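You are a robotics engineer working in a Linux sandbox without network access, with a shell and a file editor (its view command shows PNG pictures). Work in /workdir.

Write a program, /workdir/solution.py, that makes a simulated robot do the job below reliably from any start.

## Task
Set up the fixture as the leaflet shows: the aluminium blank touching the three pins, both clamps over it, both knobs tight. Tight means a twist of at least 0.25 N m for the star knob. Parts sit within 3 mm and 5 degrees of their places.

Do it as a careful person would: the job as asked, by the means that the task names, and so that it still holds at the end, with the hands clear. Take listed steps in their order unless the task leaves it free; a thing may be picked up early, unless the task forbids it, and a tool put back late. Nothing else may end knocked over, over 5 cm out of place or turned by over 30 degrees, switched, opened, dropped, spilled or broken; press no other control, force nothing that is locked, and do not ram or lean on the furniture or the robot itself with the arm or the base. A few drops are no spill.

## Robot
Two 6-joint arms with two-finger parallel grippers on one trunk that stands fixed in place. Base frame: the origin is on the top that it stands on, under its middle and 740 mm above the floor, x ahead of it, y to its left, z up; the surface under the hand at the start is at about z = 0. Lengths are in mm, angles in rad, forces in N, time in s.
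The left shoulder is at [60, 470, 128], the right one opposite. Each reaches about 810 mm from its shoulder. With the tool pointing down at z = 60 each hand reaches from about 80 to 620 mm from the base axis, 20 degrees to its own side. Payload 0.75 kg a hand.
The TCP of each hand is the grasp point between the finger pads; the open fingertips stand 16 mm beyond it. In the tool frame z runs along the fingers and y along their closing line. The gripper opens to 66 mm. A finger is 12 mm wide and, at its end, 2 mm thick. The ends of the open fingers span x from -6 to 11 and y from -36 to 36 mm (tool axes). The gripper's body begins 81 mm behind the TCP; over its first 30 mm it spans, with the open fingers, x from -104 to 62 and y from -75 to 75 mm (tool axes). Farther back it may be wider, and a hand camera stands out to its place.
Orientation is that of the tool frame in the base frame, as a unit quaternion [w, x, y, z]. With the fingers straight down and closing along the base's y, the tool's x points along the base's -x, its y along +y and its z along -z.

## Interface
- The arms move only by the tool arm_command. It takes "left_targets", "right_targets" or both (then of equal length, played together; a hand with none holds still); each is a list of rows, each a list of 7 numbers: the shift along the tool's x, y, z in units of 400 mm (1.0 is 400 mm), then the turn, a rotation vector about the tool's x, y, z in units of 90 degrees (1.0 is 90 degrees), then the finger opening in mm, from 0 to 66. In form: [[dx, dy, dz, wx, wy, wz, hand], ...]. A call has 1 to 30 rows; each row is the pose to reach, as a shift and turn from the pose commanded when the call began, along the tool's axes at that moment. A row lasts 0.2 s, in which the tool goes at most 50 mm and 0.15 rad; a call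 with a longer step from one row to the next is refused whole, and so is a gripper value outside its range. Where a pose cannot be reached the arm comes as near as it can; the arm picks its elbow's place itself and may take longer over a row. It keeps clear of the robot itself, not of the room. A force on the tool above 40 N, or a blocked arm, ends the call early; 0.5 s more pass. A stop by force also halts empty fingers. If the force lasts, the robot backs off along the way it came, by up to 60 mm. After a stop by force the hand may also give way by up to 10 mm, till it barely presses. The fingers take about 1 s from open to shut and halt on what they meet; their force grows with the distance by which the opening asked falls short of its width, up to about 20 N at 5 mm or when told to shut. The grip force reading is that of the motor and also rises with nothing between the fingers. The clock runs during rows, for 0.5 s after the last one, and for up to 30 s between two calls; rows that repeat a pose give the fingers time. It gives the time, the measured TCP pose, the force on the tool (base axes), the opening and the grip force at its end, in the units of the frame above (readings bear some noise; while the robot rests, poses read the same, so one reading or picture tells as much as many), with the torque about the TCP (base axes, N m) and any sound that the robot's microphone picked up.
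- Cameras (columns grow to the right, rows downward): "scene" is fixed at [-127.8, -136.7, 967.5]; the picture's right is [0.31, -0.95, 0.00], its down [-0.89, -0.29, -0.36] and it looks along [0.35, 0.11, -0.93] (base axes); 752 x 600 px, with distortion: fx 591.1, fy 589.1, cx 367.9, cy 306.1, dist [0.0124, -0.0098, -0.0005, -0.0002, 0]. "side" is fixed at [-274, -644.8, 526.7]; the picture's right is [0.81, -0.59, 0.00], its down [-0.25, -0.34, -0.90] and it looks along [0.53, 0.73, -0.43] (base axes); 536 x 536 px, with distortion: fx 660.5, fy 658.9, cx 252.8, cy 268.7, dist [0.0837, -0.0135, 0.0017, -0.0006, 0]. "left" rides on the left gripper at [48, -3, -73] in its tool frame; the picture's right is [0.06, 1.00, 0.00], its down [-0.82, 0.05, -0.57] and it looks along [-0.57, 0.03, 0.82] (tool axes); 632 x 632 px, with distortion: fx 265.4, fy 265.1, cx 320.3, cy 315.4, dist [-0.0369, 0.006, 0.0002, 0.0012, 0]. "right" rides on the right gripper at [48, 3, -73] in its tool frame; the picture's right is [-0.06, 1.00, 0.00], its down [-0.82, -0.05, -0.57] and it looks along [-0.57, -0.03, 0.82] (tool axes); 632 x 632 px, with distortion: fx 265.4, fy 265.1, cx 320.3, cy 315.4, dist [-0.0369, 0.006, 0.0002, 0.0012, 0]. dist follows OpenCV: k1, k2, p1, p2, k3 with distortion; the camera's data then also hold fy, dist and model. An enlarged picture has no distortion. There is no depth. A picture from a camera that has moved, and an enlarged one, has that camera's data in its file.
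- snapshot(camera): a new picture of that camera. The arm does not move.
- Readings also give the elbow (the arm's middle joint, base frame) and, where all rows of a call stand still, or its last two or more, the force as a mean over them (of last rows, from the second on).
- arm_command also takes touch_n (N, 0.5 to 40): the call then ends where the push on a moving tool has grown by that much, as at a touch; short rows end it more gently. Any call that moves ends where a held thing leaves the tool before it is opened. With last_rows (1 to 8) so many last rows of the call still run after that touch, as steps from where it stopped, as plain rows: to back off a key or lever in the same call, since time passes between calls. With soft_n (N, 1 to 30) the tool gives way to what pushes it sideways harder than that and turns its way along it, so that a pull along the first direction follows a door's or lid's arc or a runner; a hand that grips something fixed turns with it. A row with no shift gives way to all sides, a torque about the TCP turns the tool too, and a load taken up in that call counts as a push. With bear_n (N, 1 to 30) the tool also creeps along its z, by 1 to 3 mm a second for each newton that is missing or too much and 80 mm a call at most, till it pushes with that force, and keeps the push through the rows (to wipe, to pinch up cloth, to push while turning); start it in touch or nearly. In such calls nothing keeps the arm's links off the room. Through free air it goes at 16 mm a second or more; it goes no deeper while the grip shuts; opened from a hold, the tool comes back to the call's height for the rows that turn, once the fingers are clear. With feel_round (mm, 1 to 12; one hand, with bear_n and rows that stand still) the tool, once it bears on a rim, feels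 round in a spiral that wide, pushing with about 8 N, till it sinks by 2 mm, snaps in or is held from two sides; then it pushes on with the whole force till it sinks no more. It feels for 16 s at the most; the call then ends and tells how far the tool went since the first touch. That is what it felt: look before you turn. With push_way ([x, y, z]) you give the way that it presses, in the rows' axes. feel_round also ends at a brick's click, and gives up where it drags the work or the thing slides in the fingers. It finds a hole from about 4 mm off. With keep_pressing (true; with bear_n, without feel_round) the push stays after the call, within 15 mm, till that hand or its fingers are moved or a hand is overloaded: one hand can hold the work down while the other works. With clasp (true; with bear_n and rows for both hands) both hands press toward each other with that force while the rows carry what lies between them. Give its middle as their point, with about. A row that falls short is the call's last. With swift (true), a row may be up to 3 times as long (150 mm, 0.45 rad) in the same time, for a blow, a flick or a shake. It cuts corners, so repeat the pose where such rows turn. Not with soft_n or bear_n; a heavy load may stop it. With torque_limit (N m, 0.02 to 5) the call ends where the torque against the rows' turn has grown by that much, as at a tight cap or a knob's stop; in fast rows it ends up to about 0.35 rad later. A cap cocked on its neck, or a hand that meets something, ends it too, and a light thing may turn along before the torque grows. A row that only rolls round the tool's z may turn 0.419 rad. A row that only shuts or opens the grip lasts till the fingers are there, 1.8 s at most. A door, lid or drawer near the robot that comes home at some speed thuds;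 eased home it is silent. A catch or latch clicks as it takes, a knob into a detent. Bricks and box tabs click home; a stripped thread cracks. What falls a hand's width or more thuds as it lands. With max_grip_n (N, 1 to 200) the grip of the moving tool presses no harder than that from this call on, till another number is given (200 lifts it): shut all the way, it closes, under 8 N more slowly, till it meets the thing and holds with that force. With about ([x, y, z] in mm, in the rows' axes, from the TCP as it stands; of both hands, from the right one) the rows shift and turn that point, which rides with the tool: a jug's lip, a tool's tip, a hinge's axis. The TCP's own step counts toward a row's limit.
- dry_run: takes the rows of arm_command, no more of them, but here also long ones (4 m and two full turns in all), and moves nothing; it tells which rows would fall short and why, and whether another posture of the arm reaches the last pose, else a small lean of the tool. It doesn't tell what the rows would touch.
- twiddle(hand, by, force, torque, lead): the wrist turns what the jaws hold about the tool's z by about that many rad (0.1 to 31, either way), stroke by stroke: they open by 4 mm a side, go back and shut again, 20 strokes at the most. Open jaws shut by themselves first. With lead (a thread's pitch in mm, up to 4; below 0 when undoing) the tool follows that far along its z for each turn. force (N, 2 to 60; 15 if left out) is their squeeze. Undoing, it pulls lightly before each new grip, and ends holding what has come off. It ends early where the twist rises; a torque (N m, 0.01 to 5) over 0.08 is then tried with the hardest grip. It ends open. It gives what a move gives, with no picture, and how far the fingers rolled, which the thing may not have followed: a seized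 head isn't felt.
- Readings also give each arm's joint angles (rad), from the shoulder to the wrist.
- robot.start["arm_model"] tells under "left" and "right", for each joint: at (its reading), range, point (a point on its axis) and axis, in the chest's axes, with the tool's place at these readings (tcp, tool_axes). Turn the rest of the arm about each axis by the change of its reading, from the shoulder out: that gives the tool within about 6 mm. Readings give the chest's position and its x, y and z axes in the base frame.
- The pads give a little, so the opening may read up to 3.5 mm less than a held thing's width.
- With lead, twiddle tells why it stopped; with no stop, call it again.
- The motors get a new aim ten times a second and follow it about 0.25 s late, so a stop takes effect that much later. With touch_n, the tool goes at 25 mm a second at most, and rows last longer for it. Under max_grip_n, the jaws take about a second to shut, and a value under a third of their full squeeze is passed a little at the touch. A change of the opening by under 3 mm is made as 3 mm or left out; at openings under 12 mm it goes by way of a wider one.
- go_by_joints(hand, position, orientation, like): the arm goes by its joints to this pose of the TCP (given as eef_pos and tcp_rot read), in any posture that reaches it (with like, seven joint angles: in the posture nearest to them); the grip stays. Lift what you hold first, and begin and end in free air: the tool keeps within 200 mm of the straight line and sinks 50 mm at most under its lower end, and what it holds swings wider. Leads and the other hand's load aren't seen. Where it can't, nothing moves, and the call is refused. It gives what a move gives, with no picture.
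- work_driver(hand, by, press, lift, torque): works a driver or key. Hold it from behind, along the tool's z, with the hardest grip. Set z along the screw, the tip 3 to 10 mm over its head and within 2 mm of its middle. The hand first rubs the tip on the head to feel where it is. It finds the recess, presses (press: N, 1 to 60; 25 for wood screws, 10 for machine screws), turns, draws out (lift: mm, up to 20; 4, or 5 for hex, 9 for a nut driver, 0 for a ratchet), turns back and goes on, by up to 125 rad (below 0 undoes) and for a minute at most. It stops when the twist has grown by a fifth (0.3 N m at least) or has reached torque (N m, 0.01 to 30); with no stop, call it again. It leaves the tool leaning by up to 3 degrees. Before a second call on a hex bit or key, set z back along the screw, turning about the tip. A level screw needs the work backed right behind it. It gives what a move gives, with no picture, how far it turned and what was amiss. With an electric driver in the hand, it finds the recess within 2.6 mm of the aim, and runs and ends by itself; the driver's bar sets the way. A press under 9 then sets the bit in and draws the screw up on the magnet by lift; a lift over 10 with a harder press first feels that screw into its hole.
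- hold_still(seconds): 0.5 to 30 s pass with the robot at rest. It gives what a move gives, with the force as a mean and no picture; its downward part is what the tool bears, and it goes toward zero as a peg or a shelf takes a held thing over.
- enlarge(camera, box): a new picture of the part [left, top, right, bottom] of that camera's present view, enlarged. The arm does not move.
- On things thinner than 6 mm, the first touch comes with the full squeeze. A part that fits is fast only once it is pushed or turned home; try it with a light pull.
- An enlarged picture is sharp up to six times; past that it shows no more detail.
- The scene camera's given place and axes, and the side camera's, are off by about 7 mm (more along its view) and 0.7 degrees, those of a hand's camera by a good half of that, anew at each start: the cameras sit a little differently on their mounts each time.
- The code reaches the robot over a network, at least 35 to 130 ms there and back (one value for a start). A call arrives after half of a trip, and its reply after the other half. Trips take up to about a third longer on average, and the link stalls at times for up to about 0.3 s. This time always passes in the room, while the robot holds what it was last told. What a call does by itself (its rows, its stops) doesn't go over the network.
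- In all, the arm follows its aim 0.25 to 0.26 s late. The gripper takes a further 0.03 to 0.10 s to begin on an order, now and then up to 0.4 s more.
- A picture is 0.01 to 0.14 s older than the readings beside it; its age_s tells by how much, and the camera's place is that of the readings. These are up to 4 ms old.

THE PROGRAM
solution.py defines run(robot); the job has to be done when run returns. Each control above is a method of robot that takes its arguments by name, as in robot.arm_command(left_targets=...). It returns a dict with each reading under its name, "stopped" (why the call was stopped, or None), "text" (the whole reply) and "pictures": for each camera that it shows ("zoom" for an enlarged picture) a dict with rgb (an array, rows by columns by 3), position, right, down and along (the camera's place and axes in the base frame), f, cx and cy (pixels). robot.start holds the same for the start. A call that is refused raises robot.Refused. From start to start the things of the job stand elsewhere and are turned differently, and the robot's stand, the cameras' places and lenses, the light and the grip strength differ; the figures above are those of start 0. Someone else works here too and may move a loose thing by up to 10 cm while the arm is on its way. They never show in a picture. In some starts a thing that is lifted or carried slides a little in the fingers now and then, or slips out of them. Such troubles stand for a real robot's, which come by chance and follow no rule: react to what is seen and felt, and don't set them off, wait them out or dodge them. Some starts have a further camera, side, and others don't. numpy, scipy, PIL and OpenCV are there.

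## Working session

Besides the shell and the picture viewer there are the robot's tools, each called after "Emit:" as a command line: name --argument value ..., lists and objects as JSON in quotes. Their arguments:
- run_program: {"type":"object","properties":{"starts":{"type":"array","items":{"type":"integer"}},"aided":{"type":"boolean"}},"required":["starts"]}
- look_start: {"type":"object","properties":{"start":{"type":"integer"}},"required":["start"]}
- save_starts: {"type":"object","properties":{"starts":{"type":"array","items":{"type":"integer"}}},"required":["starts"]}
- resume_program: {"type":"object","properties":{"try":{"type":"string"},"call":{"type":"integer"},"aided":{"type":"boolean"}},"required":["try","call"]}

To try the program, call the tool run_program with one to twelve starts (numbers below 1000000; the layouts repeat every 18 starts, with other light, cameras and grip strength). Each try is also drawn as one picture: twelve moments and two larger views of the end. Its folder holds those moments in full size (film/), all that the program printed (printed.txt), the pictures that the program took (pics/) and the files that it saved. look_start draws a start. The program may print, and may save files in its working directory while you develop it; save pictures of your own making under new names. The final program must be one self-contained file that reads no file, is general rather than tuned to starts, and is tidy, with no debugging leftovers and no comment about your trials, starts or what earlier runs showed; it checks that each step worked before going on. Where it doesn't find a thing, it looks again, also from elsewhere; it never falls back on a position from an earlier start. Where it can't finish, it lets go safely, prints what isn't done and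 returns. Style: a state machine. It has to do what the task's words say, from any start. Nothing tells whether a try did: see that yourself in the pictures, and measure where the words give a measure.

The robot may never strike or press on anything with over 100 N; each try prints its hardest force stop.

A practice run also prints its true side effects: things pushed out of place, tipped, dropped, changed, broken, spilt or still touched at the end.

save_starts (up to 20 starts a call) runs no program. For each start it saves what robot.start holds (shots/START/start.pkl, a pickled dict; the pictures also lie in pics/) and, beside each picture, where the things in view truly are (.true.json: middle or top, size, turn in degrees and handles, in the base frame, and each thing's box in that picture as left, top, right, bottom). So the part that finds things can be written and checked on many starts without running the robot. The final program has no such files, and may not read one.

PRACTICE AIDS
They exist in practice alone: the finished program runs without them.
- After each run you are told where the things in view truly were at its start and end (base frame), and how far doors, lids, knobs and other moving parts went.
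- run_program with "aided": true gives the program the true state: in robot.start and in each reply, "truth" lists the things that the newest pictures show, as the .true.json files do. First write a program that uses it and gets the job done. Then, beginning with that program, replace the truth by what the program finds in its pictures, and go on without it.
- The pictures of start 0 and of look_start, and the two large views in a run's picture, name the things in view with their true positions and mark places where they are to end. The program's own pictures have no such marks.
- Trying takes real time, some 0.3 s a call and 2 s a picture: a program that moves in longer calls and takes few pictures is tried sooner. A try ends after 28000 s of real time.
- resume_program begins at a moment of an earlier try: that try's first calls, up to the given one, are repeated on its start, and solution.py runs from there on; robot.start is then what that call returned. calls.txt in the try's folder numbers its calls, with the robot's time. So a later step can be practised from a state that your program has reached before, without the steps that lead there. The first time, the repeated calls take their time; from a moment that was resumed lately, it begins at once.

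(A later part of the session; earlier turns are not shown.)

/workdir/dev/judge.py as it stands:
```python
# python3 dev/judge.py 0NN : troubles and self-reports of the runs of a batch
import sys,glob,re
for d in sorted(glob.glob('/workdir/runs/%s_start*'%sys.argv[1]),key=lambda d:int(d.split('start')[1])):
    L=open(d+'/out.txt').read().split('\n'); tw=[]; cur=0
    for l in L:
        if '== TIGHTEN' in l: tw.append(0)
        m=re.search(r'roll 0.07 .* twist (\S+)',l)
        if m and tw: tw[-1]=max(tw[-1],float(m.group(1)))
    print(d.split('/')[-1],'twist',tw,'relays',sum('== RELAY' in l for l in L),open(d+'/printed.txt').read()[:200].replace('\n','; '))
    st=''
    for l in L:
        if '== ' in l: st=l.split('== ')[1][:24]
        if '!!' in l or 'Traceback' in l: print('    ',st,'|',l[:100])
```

Emit:
run_program --starts '[316,333,334,335,336,337,338,339,340,341]'

```text
start 316: the program ran to its end; ended at 1008 s after 636 calls; force stops 0; side effects: none; picture: runs/033_start316/film.png
truly, at the start (base frame, mm): fixture plate middle [351.0, -47.0, 32.0], turned 109.0 degrees; locating pin middle [213.0, -75.0, 19.0], turned 23.0 degrees; locating pin middle [183.0, 20.0, 19.0], turned 68.0 degrees; locating pin middle [329.0, 205.0, 19.0], turned 4.0 degrees; aluminium blank middle [404.0, 212.0, 10.0], turned 101.0 degrees; strap clamp middle [147.0, -237.0, 7.0], turned 117.0 degrees; strap clamp middle [427.0, -238.0, 7.0], turned 177.0 degrees; star knob middle [181.0, -327.0, 11.0], turned 52.0 degrees; star knob middle [147.0, -114.0, 11.0], turned -84.0 degrees; clamp rest middle [275.0, -245.0, 14.0], turned -90.0 degrees; fixture leaflet middle [583.0, -147.0, 133.0], turned -90.0 degrees; pin rack middle [248.0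, 160.0, 9.0], turned -90.0 degrees; flanged bush middle [248.0, 380.0, 11.0], turned -90.0 degrees; brass thumb nut middle [328.0, 380.0, 8.0], turned -90.0 degrees
truly, at the end (base frame, mm): fixture plate middle [351.0, -47.0, 32.0], turned 109.0 degrees; locating pin middle [323.0, -104.0, 22.0], turned -87.0 degrees; locating pin middle [361.0, -123.0, 22.0], turned -37.0 degrees; locating pin middle [303.0, -47.0, 22.0], turned -137.0 degrees; aluminium blank middle [345.0, -63.0, 26.0], turned 109.0 degrees; strap clamp middle [315.0, 8.0, 32.0], turned -161.0 degrees; strap clamp middle [388.0, -51.0, 32.0], turned 109.0 degrees; star knob middle [398.0, -47.0, 59.0], turned -70.0 degrees; star knob middle [313.0, 19.0, 59.0], turned -167.0 degrees; steel roller middle [268.0, 461.0, 20.0], turned -90.0 degrees; steel roller middle [268.0, 497.0, 20.0], turned -90.0 degrees; steel roller middle [228.0, 461.0, 20.0], turned -90.0 degrees; steel roller middle [228.0, 497.0, 20.0], turned -90.0 degrees; steel roller middle [268.0, 533.0, 20.0], turned -90.0 degrees; steel roller middle [228.0, 533.0, 20.0], turned -90.0 degrees; steel roller middle [268.0, 569.0, 20.0], turned -90.0 degrees

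start 333: the program ran to its end; ended at 1102 s after 657 calls; force stops 0; side effects: none; picture: runs/033_start333/film.png
truly, at the start (base frame, mm): fixture plate middle [193.0, 29.0, 32.0], turned 12.0 degrees; locating pin middle [146.0, 157.0, 19.0], turned -146.0 degrees; locating pin middle [202.0, 347.0, 19.0], turned 149.0 degrees; locating pin middle [344.0, -89.0, 19.0], turned 160.0 degrees; aluminium blank middle [355.0, 206.0, 10.0], turned 93.0 degrees; strap clamp middle [391.0, -289.0, 7.0], turned 4.0 degrees; strap clamp middle [268.0, -315.0, 7.0], turned -130.0 degrees; star knob middle [139.0, -224.0, 11.0], turned 111.0 degrees; star knob middle [307.0, -213.0, 11.0], turned -174.0 degrees; pin rack middle [198.0, 210.0, 9.0], turned -90.0 degrees; fixture leaflet middle [561.0, 90.0, 133.0], turned -94.0 degrees; brass thumb nut middle [278.0, 430.0, 8.0], turned -90.0 degrees; flanged bush middle [198.0, 430.0, 11.0], turned -90.0 degrees; clamp rest middle [225.0, -195.0, 14.0], turned -90.0 degrees; brass thumb nut middle [288.0, 495.0, 8.0], turned -90.0 degrees; steel roller middle [218.0, 511.0, 20.0], turned -90.0 degrees
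truly, at the end (base frame, mm): fixture plate middle [193.0, 29.0, 32.0], turned 12.0 degrees; locating pin middle [116.0, 28.0, 22.0], turned 49.0 degrees; locating pin middle [198.0, 76.0, 22.0], turned -112.0 degrees; locating pin middle [140.0, 64.0, 22.0], turned -112.0 degrees; aluminium blank middle [178.0, 37.0, 26.0], turned 12.0 degrees; strap clamp middle [252.0, 56.0, 32.0], turned 101.0 degrees; strap clamp middle [185.0, -7.0, 32.0], turned 12.0 degrees; star knob middle [263.0, 59.0, 59.0], turned 92.0 degrees; star knob middle [188.0, -18.0, 59.0], turned 126.0 degrees; steel roller middle [218.0, 511.0, 20.0], turned -90.0 degrees; brass thumb nut middle [288.0, 495.0, 8.0], turned -90.0 degrees; brass thumb nut middle [278.0, 430.0, 8.0], turned -90.0 degrees; steel roller middle [218.0, 547.0, 20.0], turned -90.0 degrees; steel roller middle [178.0, 511.0, 20.0], turned -90.0 degrees; flanged bush middle [198.0, 430.0, 11.0], turned -90.0 degrees; brass thumb nut middle [288.0, 560.0, 8.0], turned -90.0 degrees

start 334: the program ran to its end; ended at 958 s after 612 calls; force stops 0; side effects: none; picture: runs/033_start334/film.png
truly, at the start (base frame, mm): fixture plate middle [351.0, -47.0, 32.0], turned 109.0 degrees; locating pin middle [213.0, -75.0, 19.0], turned 23.0 degrees; locating pin middle [183.0, 20.0, 19.0], turned 68.0 degrees; locating pin middle [329.0, 205.0, 19.0], turned 4.0 degrees; aluminium blank middle [404.0, 212.0, 10.0], turned 101.0 degrees; strap clamp middle [147.0, -237.0, 7.0], turned 117.0 degrees; strap clamp middle [427.0, -238.0, 7.0], turned 177.0 degrees; star knob middle [181.0, -327.0, 11.0], turned 52.0 degrees; star knob middle [147.0, -114.0, 11.0], turned -84.0 degrees; pin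 rack middle [248.0, 160.0, 9.0], turned -90.0 degrees; clamp rest middle [275.0, -245.0, 14.0], turned -90.0 degrees; fixture leaflet middle [583.0, -147.0, 133.0], turned -90.0 degrees; brass thumb nut middle [328.0, 380.0, 8.0], turned -90.0 degrees; flanged bush middle [248.0, 380.0, 11.0], turned -90.0 degrees; brass thumb nut middle [338.0, 445.0, 8.0], turned -90.0 degrees; steel roller middle [268.0, 461.0, 20.0], turned -90.0 degrees
truly, at the end (base frame, mm): fixture plate middle [351.0, -47.0, 32.0], turned 109.0 degrees; locating pin middle [303.0, -48.0, 22.0], turned 120.0 degrees; locating pin middle [361.0, -123.0, 22.0], turned -106.0 degrees; locating pin middle [322.0, -104.0, 22.0], turned 8.0 degrees; aluminium blank middle [344.0, -63.0, 26.0], turned 109.0 degrees; strap clamp middle [316.0, 8.0, 32.0], turned -161.0 degrees; strap clamp middle [388.0, -51.0, 32.0], turned 109.0 degrees; star knob middle [398.0, -47.0, 59.0], turned -79.0 degrees; star knob middle [313.0, 19.0, 59.0], turned -115.0 degrees; steel roller middle [268.0, 461.0, 20.0], turned -90.0 degrees; steel roller middle [268.0, 497.0, 20.0], turned -90.0 degrees; steel roller middle [228.0, 461.0, 20.0], turned -90.0 degrees; steel roller middle [228.0, 497.0, 20.0], turned -90.0 degrees; steel roller middle [268.0, 533.0, 20.0], turned -90.0 degrees; steel roller middle [228.0, 533.0, 20.0], turned -90.0 degrees; brass thumb nut middle [338.0, 445.0, 8.0], turned -90.0 degrees

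start 335: the program ran to its end; ended at 1049 s after 666 calls; force stops 0; side effects: none; picture: runs/033_start335/film.png
truly, at the start (base frame, mm): fixture plate middle [288.0, 50.0, 32.0], turned -90.0 degrees; locating pin middle [378.0, 221.0, 19.0], turned 102.0 degrees; locating pin middle [320.0, 190.0, 19.0], turned -100.0 degrees; locating pin middle [161.0, 93.0, 19.0], turned -1.0 degrees; aluminium blank middle [416.0, 343.0, 10.0], turned -131.0 degrees; strap clamp middle [445.0, 66.0, 7.0], turned -178.0 degrees; strap clamp middle [297.0, -346.0, 7.0], turned -146.0 degrees; star knob middle [382.0, -188.0, 11.0], turned -15.0 degrees; star knob middle [449.0, -12.0, 11.0], turned -42.0 degrees; clamp rest middle [275.0, -145.0, 14.0], turned -90.0 degrees; pin rack middle [248.0, 260.0, 9.0], turned -90.0 degrees; fixture leaflet middle [628.0, 25.0, 133.0], turned -90.0 degrees; brass thumb nut middle [328.0, 480.0, 8.0], turned -90.0 degrees; flanged bush middle [248.0, 480.0, 11.0], turned -90.0 degrees
truly, at the end (base frame, mm): fixture plate middle [288.0, 50.0, 32.0], turned -90.0 degrees; locating pin middle [333.0, 35.0, 22.0], turned 87.0 degrees; locating pin middle [333.0, 95.0, 22.0], turned 18.0 degrees; locating pin middle [303.0, 125.0, 22.0], turned 79.0 degrees; aluminium blank middle [299.0, 64.0, 26.0], turned 90.0 degrees; strap clamp middle [304.0, -14.0, 32.0], turned 0.0 degrees; strap clamp middle [254.0, 65.0, 32.0], turned -89.0 degrees; star knob middle [243.0, 65.0, 59.0], turned -39.0 degrees; star knob middle [303.0, -25.0, 59.0], turned -135.0 degrees; flanged bush middle [248.0, 480.0, 11.0], turned -90.0 degrees; steel roller middle [268.0, 561.0, 20.0], turned -90.0 degrees; brass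 thumb nut middle [328.0, 480.0, 8.0], turned -90.0 degrees; steel roller middle [228.0, 561.0, 20.0], turned -90.0 degrees; brass thumb nut middle [338.0, 545.0, 8.0], turned -90.0 degrees; steel roller middle [268.0, 597.0, 20.0], turned -90.0 degrees; steel roller middle [228.0, 597.0, 20.0], turned -90.0 degrees
In doubt: knob tight on B6

start 336: the program ran to its end; ended at 1078 s after 672 calls; force stops 0; side effects: none; picture: runs/033_start336/film.png
truly, at the start (base frame, mm): fixture plate middle [269.0, -33.0, 32.0], turned 89.0 degrees; locating pin middle [123.0, -120.0, 19.0], turned 107.0 degrees; locating pin middle [428.0, 154.0, 19.0], turned -131.0 degrees; locating pin middle [435.0, -185.0, 19.0], turned -8.0 degrees; aluminium blank middle [351.0, 246.0, 10.0], turned -103.0 degrees; strap clamp middle [249.0, -365.0, 7.0], turned -64.0 degrees; strap clamp middle [389.0, -363.0, 7.0], turned -169.0 degrees; star knob middle [177.0, -251.0, 11.0], turned -176.0 degrees; star knob middle [406.0, -98.0, 11.0], turned 122.0 degrees; pin rack middle [248.0, 160.0, 9.0], turned -90.0 degrees; clamp rest middle [275.0, -245.0, 14.0], turned -90.0 degrees; fixture leaflet middle [600.0, -80.0, 133.0], turned -94.0 degrees; brass thumb nut middle [328.0, 380.0, 8.0], turned -90.0 degrees; flanged bush middle [248.0, 380.0, 11.0], turned -90.0 degrees; brass thumb nut middle [338.0, 445.0, 8.0], turned -90.0 degrees; steel roller middle [268.0, 461.0, 20.0], turned -90.0 degrees
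truly, at the end (base frame, mm): fixture plate middle [269.0, -33.0, 32.0], turned 89.0 degrees; locating pin middle [253.0, -108.0, 22.0], turned 30.0 degrees; locating pin middle [223.0, -77.0, 22.0], turned 88.0 degrees; locating pin middle [224.0, -17.0, 22.0], turned 54.0 degrees; aluminium blank middle [257.0, -46.0, 26.0], turned -91.0 degrees; strap clamp middle [303.0, -48.0, 32.0], turned 89.0 degrees; strap clamp middle [255.0, 31.0, 32.0], turned 179.0 degrees; star knob middle [255.0, 42.0, 59.0], turned -107.0 degrees; star knob middle [314.0, -49.0, 59.0], turned -13.0 degrees; roller board middle [248.0, 515.0, 8.0], turned -90.0 degrees; brass thumb nut middle [338.0, 445.0, 8.0], turned -90.0 degrees; flanged bush middle [248.0, 380.0, 11.0], turned -90.0 degrees; brass thumb nut middle [328.0, 380.0, 8.0], turned -90.0 degrees; clamp rest middle [275.0, -245.0, 14.0], turned -90.0 degrees; pin rack middle [248.0, 160.0, 9.0], turned -90.0 degrees; drive leaflet middle [607.0, 700.0, 133.0], turned -90.0 degrees

start 337: the program ran to its end; ended at 890 s after 558 calls; force stops 0; side effects: none; picture: runs/033_start337/film.png
truly, at the start (base frame, mm): fixture plate middle [288.0, -50.0, 32.0], turned -90.0 degrees; locating pin middle [164.0, 212.0, 19.0], turned 82.0 degrees; locating pin middle [422.0, 203.0, 19.0], turned -138.0 degrees; locating pin middle [403.0, 137.0, 19.0], turned 79.0 degrees; aluminium blank middle [318.0, 149.0, 10.0], turned -93.0 degrees; strap clamp middle [141.0, -80.0, 7.0], turned -161.0 degrees; strap clamp middle [450.0, -60.0, 7.0], turned -167.0 degrees; star knob middle [420.0, -367.0, 11.0], turned -49.0 degrees; star knob middle [372.0, -284.0, 11.0], turned -113.0 degrees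; pin rack middle [248.0, 160.0, 9.0], turned -90.0 degrees; clamp rest middle [275.0, -245.0, 14.0], turned -90.0 degrees; brass thumb nut middle [328.0, 380.0, 8.0], turned -90.0 degrees; flanged bush middle [248.0, 380.0, 11.0], turned -90.0 degrees; fixture leaflet middle [605.0, -60.0, 133.0], turned -97.0 degrees; brass thumb nut middle [338.0, 445.0, 8.0], turned -90.0 degrees; steel roller middle [268.0, 461.0, 20.0], turned -90.0 degrees
truly, at the end (base frame, mm): fixture plate middle [288.0, -50.0, 32.0], turned -90.0 degrees; locating pin middle [303.0, 25.0, 22.0], turned 176.0 degrees; locating pin middle [333.0, -5.0, 22.0], turned -96.0 degrees; locating pin middle [333.0, -65.0, 22.0], turned 114.0 degrees; aluminium blank middle [299.0, -37.0, 26.0], turned -90.0 degrees; strap clamp middle [303.0, -113.0, 32.0], turned 0.0 degrees; strap clamp middle [254.0, -34.0, 32.0], turned -90.0 degrees; star knob middle [243.0, -35.0, 59.0], turned 20.0 degrees; star knob middle [303.0, -125.0, 59.0], turned -157.0 degrees; steel roller middle [268.0, 461.0, 20.0], turned -90.0 degrees; steel roller middle [268.0, 497.0, 20.0], turned -90.0 degrees; steel roller middle [228.0, 461.0, 20.0], turned -90.0 degrees; steel roller middle [228.0, 497.0, 20.0], turned -90.0 degrees; steel roller middle [268.0, 533.0, 20.0], turned -90.0 degrees; steel roller middle [228.0, 533.0, 20.0], turned -90.0 degrees; steel roller middle [268.0, 569.0, 20.0], turned -90.0 degrees

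start 338: the program ran to its end; ended at 1458 s after 900 calls; force stops 0; side effects: none; picture: runs/033_start338/film.png
truly, at the start (base frame, mm): fixture plate middle [207.0, -54.0, 32.0], turned 79.0 degrees; locating pin middle [185.0, 179.0, 19.0], turned -155.0 degrees; locating pin middle [76.0, -49.0, 19.0], turned -167.0 degrees; locating pin middle [466.0, 49.0, 19.0], turned -106.0 degrees; aluminium blank middle [104.0, 235.0, 10.0], turned 92.0 degrees; strap clamp middle [330.0, -350.0, 7.0], turned 170.0 degrees; strap clamp middle [416.0, -437.0, 7.0], turned -171.0 degrees; star knob middle [394.0, 16.0, 11.0], turned -18.0 degrees; star knob middle [466.0, -281.0, 11.0], turned 93.0 degrees; pin rack middle [248.0, 160.0, 9.0], turned -90.0 degrees; clamp rest middle [363.0, -263.0, 14.0], turned -99.0 degrees; fixture leaflet middle [590.0, -4.0, 133.0], turned -91.0 degrees; flanged bush middle [248.0, 380.0, 11.0], turned -90.0 degrees; brass thumb nut middle [328.0, 380.0, 8.0], turned -90.0 degrees
truly, at the end (base frame, mm): fixture plate middle [207.0, -54.0, 32.0], turned 79.0 degrees; locating pin middle [178.0, -125.0, 22.0], turned 135.0 degrees; locating pin middle [154.0, -90.0, 22.0], turned 0.0 degrees; locating pin middle [165.0, -31.0, 22.0], turned 68.0 degrees; aluminium blank middle [193.0, -65.0, 26.0], turned 79.0 degrees; strap clamp middle [204.0, 12.0, 32.0], turned 169.0 degrees; strap clamp middle [238.0, -75.0, 32.0], turned 78.0 degrees; star knob middle [248.0, -77.0, 59.0], turned -141.0 degrees; star knob middle [206.0, 22.0, 59.0], turned 123.0 degrees; steel roller middle [268.0, 461.0, 20.0], turned -90.0 degrees; steel roller middle [268.0, 497.0, 20.0], turned -90.0 degrees; steel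 roller middle [228.0, 461.0, 20.0], turned -90.0 degrees; steel roller middle [228.0, 497.0, 20.0], turned -90.0 degrees; steel roller middle [268.0, 533.0, 20.0], turned -90.0 degrees; brass thumb nut middle [338.0, 445.0, 8.0], turned -90.0 degrees; brass thumb nut middle [338.0, 510.0, 8.0], turned -90.0 degrees

start 339: the program ran to its end; ended at 927 s after 611 calls; force stops 0; side effects: none; picture: runs/033_start339/film.png
truly, at the start (base frame, mm): fixture plate middle [288.0, 50.0, 32.0], turned -90.0 degrees; locating pin middle [433.0, 195.0, 19.0], turned -91.0 degrees; locating pin middle [144.0, 231.0, 19.0], turned -130.0 degrees; locating pin middle [207.0, 378.0, 19.0], turned 34.0 degrees; aluminium blank middle [348.0, 296.0, 10.0], turned 107.0 degrees; strap clamp middle [432.0, 68.0, 7.0], turned 141.0 degrees; strap clamp middle [315.0, -246.0, 7.0], turned -34.0 degrees; star knob middle [443.0, -31.0, 11.0], turned -58.0 degrees; star knob middle [167.0, -149.0, 11.0], turned -165.0 degrees; clamp rest middle [275.0, -145.0, 14.0], turned -90.0 degrees; pin rack middle [248.0, 260.0, 9.0], turned -90.0 degrees; fixture leaflet middle [609.0, 10.0, 133.0], turned -92.0 degrees; brass thumb nut middle [328.0, 480.0, 8.0], turned -90.0 degrees; flanged bush middle [248.0, 480.0, 11.0], turned -90.0 degrees; brass thumb nut middle [338.0, 545.0, 8.0], turned -90.0 degrees; steel roller middle [268.0, 597.0, 20.0], turned -90.0 degrees
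truly, at the end (base frame, mm): fixture plate middle [288.0, 50.0, 32.0], turned -90.0 degrees; locating pin middle [333.0, 35.0, 22.0], turned -22.0 degrees; locating pin middle [303.0, 125.0, 22.0], turned -49.0 degrees; locating pin middle [333.0, 95.0, 22.0], turned -74.0 degrees; aluminium blank middle [299.0, 63.0, 26.0], turned 90.0 degrees; strap clamp middle [254.0, 65.0, 32.0], turned -89.0 degrees; strap clamp middle [303.0, -13.0, 32.0], turned -1.0 degrees; star knob middle [243.0, 65.0, 59.0], turned -42.0 degrees; star knob middle [303.0, -25.0, 59.0], turned 141.0 degrees; flanged bush middle [248.0, 480.0, 11.0], turned -90.0 degrees; brass thumb nut middle [328.0, 480.0, 8.0], turned -90.0 degrees; steel roller middle [268.0, 561.0, 20.0], turned -90.0 degrees; steel roller middle [228.0, 561.0, 20.0], turned -90.0 degrees; brass thumb nut middle [338.0, 545.0, 8.0], turned -90.0 degrees; steel roller middle [268.0, 597.0, 20.0], turned -90.0 degrees; steel roller middle [228.0, 597.0, 20.0], turned -90.0 degrees

start 340: the program ran to its end; ended at 987 s after 624 calls; force stops 0; side effects: none; picture: runs/033_start340/film.png
truly, at the start (base frame, mm): fixture plate middle [288.0, 100.0, 32.0], turned -90.0 degrees; locating pin middle [494.0, 396.0, 19.0], turned -98.0 degrees; locating pin middle [217.0, 426.0, 19.0], turned 108.0 degrees; locating pin middle [120.0, 137.0, 19.0], turned 12.0 degrees; aluminium blank middle [380.0, 337.0, 10.0], turned -177.0 degrees; strap clamp middle [426.0, 157.0, 7.0], turned -166.0 degrees; strap clamp middle [322.0, -100.0, 15.0], turned -48.0 degrees; star knob middle [402.0, 5.0, 11.0], turned -174.0 degrees; star knob middle [130.0, -7.0, 11.0], turned -159.0 degrees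; brass thumb nut middle [328.0, 530.0, 8.0], turned -90.0 degrees; flanged bush middle [248.0, 530.0, 11.0], turned -90.0 degrees; brass thumb nut middle [338.0, 595.0, 8.0], turned -90.0 degrees; steel roller middle [268.0, 611.0, 20.0], turned -90.0 degrees; steel roller middle [228.0, 611.0, 20.0], turned -90.0 degrees; steel roller middle [268.0, 647.0, 20.0], turned -90.0 degrees; brass thumb nut middle [338.0, 660.0, 8.0], turned -90.0 degrees
truly, at the end (base frame, mm): fixture plate middle [288.0, 100.0, 32.0], turned -90.0 degrees; locating pin middle [333.0, 85.0, 22.0], turned -45.0 degrees; locating pin middle [333.0, 145.0, 22.0], turned 8.0 degrees; locating pin middle [303.0, 175.0, 22.0], turned 101.0 degrees; aluminium blank middle [299.0, 113.0, 26.0], turned -90.0 degrees; strap clamp middle [255.0, 115.0, 32.0], turned -89.0 degrees; strap clamp middle [302.0, 37.0, 32.0], turned 0.0 degrees; star knob middle [303.0, 25.0, 59.0], turned -133.0 degrees; star knob middle [243.0, 115.0, 59.0], turned 20.0 degrees; flanged bush middle [248.0, 530.0, 11.0], turned -90.0 degrees; brass thumb nut middle [328.0, 530.0, 8.0], turned -90.0 degrees; steel roller middle [268.0, 611.0, 20.0], turned -90.0 degrees; steel roller middle [228.0, 611.0, 20.0], turned -90.0 degrees; brass thumb nut middle [338.0, 595.0, 8.0], turned -90.0 degrees; steel roller middle [268.0, 647.0, 20.0], turned -90.0 degrees; steel roller middle [228.0, 647.0, 20.0], turned -90.0 degrees

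start 341: the program ran to its end; ended at 1113 s after 672 calls; force stops 0; side effects: fx rest was pushed out of place; picture: runs/033_start341/film.png
truly, at the start (base frame, mm): fixture plate middle [288.0, -50.0, 32.0], turned -90.0 degrees; locating pin middle [162.0, 184.0, 19.0], turned -141.0 degrees; locating pin middle [116.0, -58.0, 19.0], turned 74.0 degrees; locating pin middle [451.0, -89.0, 19.0], turned -87.0 degrees; aluminium blank middle [367.0, 172.0, 10.0], turned 118.0 degrees; strap clamp middle [146.0, -130.0, 7.0], turned 107.0 degrees; strap clamp middle [400.0, -295.0, 7.0], turned 82.0 degrees; star knob middle [361.0, -200.0, 11.0], turned -55.0 degrees; star knob middle [58.0, -281.0, 11.0], turned -156.0 degrees; pin rack middle [248.0, 160.0, 9.0], turned -90.0 degrees; clamp rest middle [275.0, -245.0, 14.0], turned -90.0 degrees; fixture leaflet middle [601.0, 42.0, 133.0], turned -90.0 degrees; flanged bush middle [248.0, 380.0, 11.0], turned -90.0 degrees; brass thumb nut middle [328.0, 380.0, 8.0], turned -90.0 degrees
truly, at the end (base frame, mm): fixture plate middle [285.0, -49.0, 32.0], turned -89.0 degrees; locating pin middle [299.0, 26.0, 22.0], turned -11.0 degrees; locating pin middle [330.0, -64.0, 22.0], turned 3.0 degrees; locating pin middle [330.0, -4.0, 22.0], turned 147.0 degrees; aluminium blank middle [107.0, 74.0, 10.0], turned 59.0 degrees; strap clamp middle [146.0, -130.0, 7.0], turned 107.0 degrees; strap clamp middle [505.0, -426.0, 7.0], turned 156.0 degrees; star knob middle [365.0, -201.0, 11.0], turned -46.0 degrees; star knob middle [58.0, -281.0, 11.0], turned -156.0 degrees; steel roller middle [268.0, 497.0, 20.0], turned -90.0 degrees; steel roller middle [268.0, 461.0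, 20.0], turned -90.0 degrees; steel roller middle [268.0, 533.0, 20.0], turned -90.0 degrees; steel roller middle [228.0, 497.0, 20.0], turned -90.0 degrees; steel roller middle [228.0, 461.0, 20.0], turned -90.0 degrees; steel roller middle [228.0, 533.0, 20.0], turned -90.0 degrees; steel roller middle [268.0, 569.0, 20.0], turned -90.0 degrees
Not done: blank against the pins (the part is not seen in the fingers)
Not done: clamp on D3
Not done: clamp on B6
Not done: knob tight on D3
Not done: knob tight on B6
```

```bash
cd /workdir && python3 dev/judge.py 033; grep -n -A400 '== LOCATE blank' runs/033_start341/out.txt | cut -c1-230 | head -150
```

```text
033_start316 twist [0.71, 0.64] relays 0 
033_start333 twist [0.7, 0.62] relays 1 
     SEAT pin in A4 left t=18 | [107] !! Stopped stopped in row 6 (left hand): the held thing left the tool; the commanded pose is n
033_start334 twist [0.75, 0.89] relays 0 
033_start335 twist [0.64, 0.65] relays 1 In doubt: knob tight on B6; 
     GRASP blank against the  | [177] !! Trouble the part is not where it was
     SEAT clamp on B6 right t | [358] !! Stopped stopped in row 3 (right hand): the held thing left the tool; the commanded pose is 
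033_start336 twist [0.64, 0.56] relays 0 
     GRASP blank against the  | [206] !! Stopped stopped in row 4 (left hand): the held thing left the tool; the commanded pose is n
     GRASP blank against the  | [232] !! Stopped stopped in row 4 (left hand): the held thing left the tool; the commanded pose is n
     GRASP knob tight on B6 r | [536] !! Trouble the part is not where it was
033_start337 twist [0.85, 0.57] relays 0 
033_start338 twist [0.56, 0.96] relays 3 
     SEAT pin in A4 left t=26 | [258] !! Trouble the part does not go into its place
     SEAT blank against the p | [484] !! Stopped stopped in row 6 (left hand): the held thing left the tool; the commanded pose is n
033_start339 twist [0.7, 0.52] relays 0 
033_start340 twist [0.68, 0.84] relays 2 
033_start341 twist [] relays 5 Not done: blank against the pins (the part is not seen in the fingers); Not done: clamp on D3; Not done: clamp on B6; Not done: knob tight on D3; Not done: knob tight on B6; 
     GRASP blank against the  | [301] !! Trouble the part is not where it was
     SEAT blank against the p | [331] !! Trouble the arm does not get there
     SEAT blank against the p | [383]  !! load unseen [-1.1 -0.1  1.1 -0.1 -0.9 -0.9] vs plan [-0.1 -0.3  0.4 -0.6 -1.9 -0.6] w 51.5
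     SEAT blank against the p | [383] !! Trouble the part is not seen in the fingers
     SEAT blank against the p | [448]  !! load unseen [-0.4 -0.9  1.8 -0.  -0.9  0.7] vs plan [-0.4 -1.   2.1 -0.5 -1.5  0.9] w 51.8
     SEAT blank against the p | [448] !! Trouble the part is not seen in the fingers
     SEAT blank against the p | [511]  !! load unseen [-0.  -0.3  0.1  0.  -1.6  0.4] vs plan [ 0.6 -0.5  1.2 -0.5 -1.   0.5] w 51.5
     SEAT blank against the p | [511] !! Trouble the part is not seen in the fingers
     RELAY blank against the  | [517]  !! load unseen [-0.  -0.5  0.1  0.1 -2.1  0.1] vs plan [ 0.7 -0.6  1.2 -0.4 -1.5  0.1] w 51.5
     SEAT blank against the p | [568]  !! load unseen [-0.2 -0.2  0.1  0.  -1.1 -0.3] vs plan [-0.5 -0.4 -0.2 -0.1 -1.7 -0.4] w 51.5
     SEAT blank against the p | [568] !! Trouble the part is not seen in the fingers
     RELAY blank against the  | [574]  !! load unseen [ 0.3 -0.3  1.3  0.2 -0.1  0. ] vs plan [-0.  -0.5  1.   0.1 -0.6 -0. ] w 51.5
103:[183] == LOCATE blank against the pins left t=301
104-[183]  parts blank [('upright', 342, 171, 16, 0.85, 0.0)]
105-[183]  parts blank [('upright', 346, 164, 21, 0.97, 0.0)]
106-[183]  parts blank [('upright', 331, 179, 18, 0.69, 0.0), ('upright', 544, 491, 20, 0.66, 0.0)]
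107-[183]  parts blank [('upright', 353, 150, 22, 0.89, 0.0)]
108-[183]  parts blank [('upright', 367, 181, 21, 0.87, 0.0)]
109-[183]  parts blank []
110-[183]  parts blank []
111-[183]  parts blank []
112-[187]  parts blank [('upright', 350, 173, 16, 0.91, 0.0)]
113-[187] == GRASP blank against the pins left t=308
114-[188]  plan left direct w 52 o 66.0 c 0 tilt 2 at [352.  170.1  21.1] q [0.8 0.4 1.7 0.  1.  0.3] effort 0.1
115-[191]  parts blank [('upright', 353, 177, 15, 0.89, 0.0)]
116-[193]  parts blank [('upright', 353, 177, 16, 0.9, 0.0)]
117-[193]  settle 0 [-0.3  0.2 -0. ]
118-[205]  press 12 [ 0.4  0.2 -0.6] strain 0.0 F [ 0.8 -0.5  2.7]
119-[205]  settle 0 [0.4 0.2 0.4]
120-[208]  load 1.00 [ 0.5  0.1 -0.6  0.8 -0.2  0. ] vs plan [ 0.1  0.1 -0.6  0.8 -0.6  0. ] w 51.5
121-[208] == SEAT blank against the pins left t=336
122-[209]  route [[352, 177, 44], [354, 160, 44], [356, 143, 44], [358, 126, 43], [360, 109, 43], [363, 92, 61], [365, 75, 80], [367, 58, 80], [356, 47, 81], [345, 35, 81], [335, 23, 81], [324, 11, 81], [313, -1, 81], [302, -13, 8
123-[212]  load 0.98 [ 0.1 -0.1 -0.1  0.4  0.   0. ] vs plan [ 0.2  0.  -0.7  1.2 -0.6  0. ] w 51.5
124-[212]  plate 0.66 206 [-1.1  1.2 -1.  -2.6 -1.1  1.1]
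125-[217]  settle 5 [-1.   0.5  0.9]
126-[218]  load 0.96 [-0.  -0.  -0.  -0.2 -0.1  0. ] vs plan [ 0.2  0.  -0.7  1.  -0.6  0. ] w 51.5
127-[218]  no plate
128-[220]  settle 2 [-0.  -0.   0.5]
129-[222]  press 2 [-0.2  1.  -3.7] strain 0.0 F [ 4.4 -8.5 -4. ]
130-[230]  press 8 [ 0.8 -1.2  0.1] strain 3.5 F [-2.1  3.8  2.5]
131-[239] == VERIFY blank against the pins left t=383
132-[240]  plate 0.58 308 [ 5.1 -1.4  2.  -0.2  6.   0.3]
133-[240]  seated blank against the pins 0.99 share 1.00 [-5.6 -0.1 -4.1  2.6 -1.3 -5.5] z 5.9 False
134-[240] == GRASP blank against the pins left t=383
135-[241]  plan left direct w 52 o 66.0 c 0 tilt 12 at [307.9 -19.7  37.5] q [ 1.1  0.7  1.2 -0.1  1.   0.6] effort 4.8
136-[246]  parts blank [('upright', 306, -16, 32, 0.8, 16.0)]
137-[248]  settle 2 [ 0.4 -1.1  0.3]
138-[259]  press 11 [ 0.1  0.1 -0.6] strain 0.0 F [-3.   5.3  1.1]
139-[259]  settle 0 [0.1 0.1 0.4]
140-[262]  load 0.69 [-0.6  0.4 -0.  -0.2  0.  -0.9] vs plan [ 0.9  0.4  0.1 -0.2  0.3 -0.9] w 51.5
141-[262] == SEAT blank against the pins left t=420
142-[263]  route [[299, -17, 108], [311, -23, 92]]
143-[264]  route [[316, -22, 92], [311, -23, 83]]
144-[266]  load 0.66 [ 0.1 -0.5  0.1  0.   0.2  0.7] vs plan [ 1.  -0.1  0.2 -0.2  0.5 -0.2] w 51.5
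145-[266]  plate 0.51 159 [-1.7  1.8 -0.1  2.2  0.7 -1.5]
146-[268]  settle 2 [-0.2 -1.  -1.2]
147-[269]  load 0.68 [ 0.2  0.2  0.4 -1.1  0.5 -0. ] vs plan [ 1.2  0.   0.7 -1.2  1.1 -0.2] w 51.5
148-[269]  plate 0.51 185 [-5.1  1.5 -1.5  2.  -4.3 -1.6]
149-[274]  settle 5 [-0.6 -0.   0.9]
150-[282]  press 8 [ 0.1 -0.8 -0.7] strain 5.9 F [ 0.8 -1.5 -0.5]
151-[287]  press 5 [-0.6 -0.1 -0.8] strain 0.0 F [-3.7 10.8 -2.4]
152-[295] == VERIFY blank against the pins left t=465
153-[296]  no plate
154-[296]  seated blank against the pins 0.99 share 1.00 [-1.1 -0.6 -4.5 -0.3  1.8  0. ] z 5.5 False
155-[296] == GRASP blank against the pins left t=465
156-[297] dry right hand would fall short: row 5, 6, 7 (row 5: the arm would meet the other arm; short by 35.0 mm and 0.087 rad; no clear posture reaches the last p
157-[297]  plan right direct w 52 o 66.0 c 0 tilt 1 at [255.1 -35.5  36.5] q [ 1.1  0.5  1.5 -0.1  1.2 -0.4] effort 2.9
158-[301]  parts blank []
159-[301] !! Trouble the part is not where it was
160-[301] == RECOVER blank against the pins right t=479
161-[303] == NEXT blank against the pins right t=482
162:[303] == LOCATE blank against the pins right t=482
163-[307]  parts blank [('upright', 304, -29, 36, 0.93, 16.0)]
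164-[307] == GRASP blank against the pins right t=485
165-[308]  plan right direct w 52 o 66.0 c 0 tilt 0 at [304.  -25.2  41.2] q [ 1.1  0.6  1.3 -0.1  1.3 -0.5] effort 2.9
166-[311]  parts blank [('upright', 305, -30, 36, 0.94, 16.0)]
167-[314]  settle 3 [ 0.6 -0.5  3.5]
168-[323]  press 9 [ 0.1 -0.9 -3.1] strain 0.0 F [-4.9 -8.7  0.1]
169-[324]  settle 1 [ 0.1 -0.1 -0.9]
170-[327]  load 0.98 [-0.1 -0.1  0.1 -0.2 -0.  -0.1] vs plan [ 0.2 -0.1 -0.5 -0.2 -0.4 -0.1] w 51.5
171-[327] == SEAT blank against the pins right t=511
172-[328]  route [[303, -28, 82], [252, -38, 81]]
173-[329]  route [[276, -42, 86], [252, -38, 81]]
174-[330]  route [[276, -44, 86], [252, -38, 81]]
175-[331] !! Trouble the arm does not get there
176-[331] == RECOVER blank against the pins right t=518
177-[333] == RELAY blank against the pins right t=521
178-[334]  put down (array([ 349.8, -375.7,   24.4]), array([ 0., -0., -1.]))
179-[334]  route [[206, -29, 105], [228, -83, 106], [250, -136, 98], [272, -189, 105], [294, -243, 80], [317, -296, 80], [339, -349, 79], [350, -376, 49]]
180-[337]  load 0.86 [-0.4 -0.   0.2  0.3 -0.2  0.8] vs plan [-0.3 -0.1 -0.3  0.1 -0.6  0.7] w 51.5
181-[338]  settle 1 [-0.7 -0.4  0.6]
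182-[342]  press 4 [ 0.3  1.3 10.3] strain 4.7 F [ 1.7  2.4 14.4]
183:[345] == LOCATE blank against the pins right t=542
184-[349]  parts blank [('upright', 349, -378, 22, 0.97, 0.0)]
185-[349] == GRASP blank against the pins right t=546
186-[350]  plan right direct w 52 o 61 c 0 tilt 0 at [ 348.9 -374.    27.2] q [ 0.3  0.1  2.2 -0.1  0.9 -1.2] effort 14.1
187-[353]  parts blank [('upright', 349, -378, 22, 0.98, 0.0)]
188-[353]  settle 0 [-0.4  0.7  0. ]
189-[363]  press 10 [ 0.1 -0.9  0.4] strain 0.0 F [1.1 1.6 3.5]
190-[365]  settle 2 [-0.  -0.  -1.1]
191-[368]  load 0.94 [ 0.2 -0.1  0.4 -0.4 -0.2  0.4] vs plan [ 0.9 -0.1 -0.6 -0.4 -0.6  0.4] w 51.5
192-[368] == SEAT blank against the pins right t=570
193-[369]  route [[346, -375, 80], [346, -323, 80], [347, -271, 80], [347, -219, 80], [334, -170, 80], [307, -126, 84], [280, -81, 105], [252, -37, 84]]
194-[371]  route [[256, -39, 88], [252, -37, 81]]
195-[372]  route [[256, -38, 88], [252, -37, 81]]
196-[374]  load 0.88 [ 0.1 -0.  -0.1 -0.2 -0.4 -0.1] vs plan [ 1.  -0.1 -0.7 -0.6 -1.   0.3] w 51.5
197-[374]  no plate
198-[382]  settle 8 [-3.9 -1.6 -2.7]
199-[383]  !! load unseen [-1.1 -0.1  1.1 -0.1 -0.9 -0.9] vs plan [-0.1 -0.3  0.4 -0.6 -1.9 -0.6] w 51.5
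200-[383] !! Trouble the part is not seen in the fingers
201-[383] == RECOVER blank against the pins right t=595
202-[385] == RELAY blank against the pins right t=599
203-[386]  put down (array([ 289.7, -374.8,   24.2]), array([ 0., -0., -1.]))
204-[386]  route [[224, -26, 104], [235, -84, 106], [246, -142, 106], [257, -200, 82], [268, -258, 80], [279, -317, 79], [290, -375, 55]]
205-[388]  route [[290, -369, 53], [290, -375, 49]]
206-[390]  load 0.47 [ 1.   0.9 -2.3  3.  -6.1 -0.4] vs plan [  0.4   0.8  -2.9   2.3 -27.1  -0.8] w 51.5
207-[394]  settle 4 [ 0.1 -0.1  0.3]
208-[406]  press 12 [-0.3 -0.7  2.8] strain 5.0 F [-1.9 -2.3 29.6]
209:[409] == LOCATE blank against the pins right t=636
210-[413]  parts blank [('upright', 289, -380, 22, 0.98, 0.0)]
211-[413] == GRASP blank against the pins right t=640
212-[414]  plan right direct w 52 o 61 c 0 tilt 0 at [ 289.  -383.6   27.1] q [ 0.4 -0.1  2.5 -0.1  0.8  1.9] effort 2.4
213-[418]  parts blank [('upright', 290, -379, 22, 0.98, 0.0)]
214-[419]  settle 1 [-0.6  0.3 -0.3]
215-[430]  press 11 [ 0.3  0.2 -0.9] strain 0.0 F [0.5 1.6 3.7]
216-[430]  settle 0 [0.3 0.2 0.1]
217-[433]  load 1.00 [-0.1 -0.1  0.6 -0.4 -0.2  0.2] vs plan [-0.1 -0.1  0.5 -0.4 -0.3  0.2] w 51.5
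218-[433] == SEAT blank against the pins right t=670
219-[434]  route [[286, -385, 81], [283, -352, 81], [280, -319, 81], [276, -286, 81], [273, -253, 81], [270, -220, 81], [267, -186, 91], [264, -153, 107], [260, -120, 97], [257, -87, 107], [254, -54, 107], [252, -38, 82]]
220-[436]  route [[257, -39, 89], [252, -38, 82]]
221-[437]  route [[257, -36, 89], [252, -38, 82]]
222-[439]  load 0.87 [ 0.2 -0.  -0.2 -0.1 -0.3 -0.1] vs plan [ 0.  -0.1  0.3 -0.5 -0.7  0.1] w 51.5
223-[439]  no plate
224-[447]  settle 8 [ 2.2 -1.6 -0.8]
225-[448]  !! load unseen [-0.4 -0.9  1.8 -0.  -0.9  0.7] vs plan [-0.4 -1.   2.1 -0.5 -1.5  0.9] w 51.8
226-[448] !! Trouble the part is not seen in the fingers
227-[448] == RECOVER blank against the pins right t=697
228-[450] == RELAY blank against the pins right t=700
229-[451]  put down (array([ 469.7, -375.8,   25.3]), array([ 0., -0., -1.]))
230-[451]  route [[234, -22, 107], [266, -69, 108], [297, -117, 107], [328, -164, 81], [360, -211, 81], [391, -258, 81], [423, -305, 81], [454, -352, 80], [470, -376, 50]]
231-[453]  route [[465, -357, 79], [470, -376, 50]]
232-[455]  load 0.59 [  3.   -0.1  -6.5   0.3 -10.9   0.3] vs plan [  1.2  -0.2  -6.4  -0.2 -31.6   0.2] w 51.5
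233-[456]  put down (array([ 145.3, -212.4,   14.6]), array([ 0.5, -0. , -0.9]))
234-[456]  route [[469, -381, 99], [411, -393, 61], [353, -405, 61], [296, -418, 57], [238, -430, 51], [219, -386, 49], [201, -343, 45], [182, -299, 41], [164, -256, 37], [145, -212, 40]]
235-[459]  load 0.87 [ 0.5  0.  -0.5  0.2 -1.2  0. ] vs plan [  1.8  -0.2  -6.9  -0.1 -32.7   0.2] w 51.5
236-[461]  settle 2 [-0.2  0.7 -0.6]
237-[465]  press 4 [-0.5  0.4  9.2] strain 5.0 F [-3.9 -0.8 12.8]
238:[468] == LOCATE blank against the pins right t=739
239-[472]  parts blank [('upright', 148, -219, 20, 0.97, 0.0)]
240-[472] == GRASP blank against the pins right t=744
241-[473]  plan right direct w 52 o 66.0 c 0 tilt 0 at [ 146.1 -215.9   25.1] q [ 1.3 -0.   2.4 -0.1  0.9 -0.9] effort 0.2
242-[476]  parts blank [('upright', 149, -219, 20, 0.98, 0.0)]
243-[478]  settle 2 [ 0.6 -0.2 -0.9]
244-[490]  press 12 [ 0.1 -0.9 -0.3] strain 0.0 F [-0.6  0.7  2.5]
245-[494]  settle 4 [0.4 0.4 0.4]
246-[497]  load 0.94 [ 0.4 -0.2  0.8 -0.6  0.1  0.2] vs plan [ 0.6 -0.2  1.3 -0.6  0.6  0.2] w 51.5
247-[497] == SEAT blank against the pins right t=776
248-[498]  route [[146, -219, 62], [170, -179, 82], [193, -138, 88], [217, -98, 108], [240, -58, 107], [252, -37, 83]]
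249-[499]  route [[253, -38, 90], [252, -37, 83]]
250-[500]  route [[253, -37, 90], [252, -37, 83]]
251-[502]  load 0.86 [ 0.   0.1 -0.2  0.1 -0.  -0.1] vs plan [ 0.7 -0.1  1.1 -0.5  0.5  0.1] w 51.5
252-[502]  no plate
```

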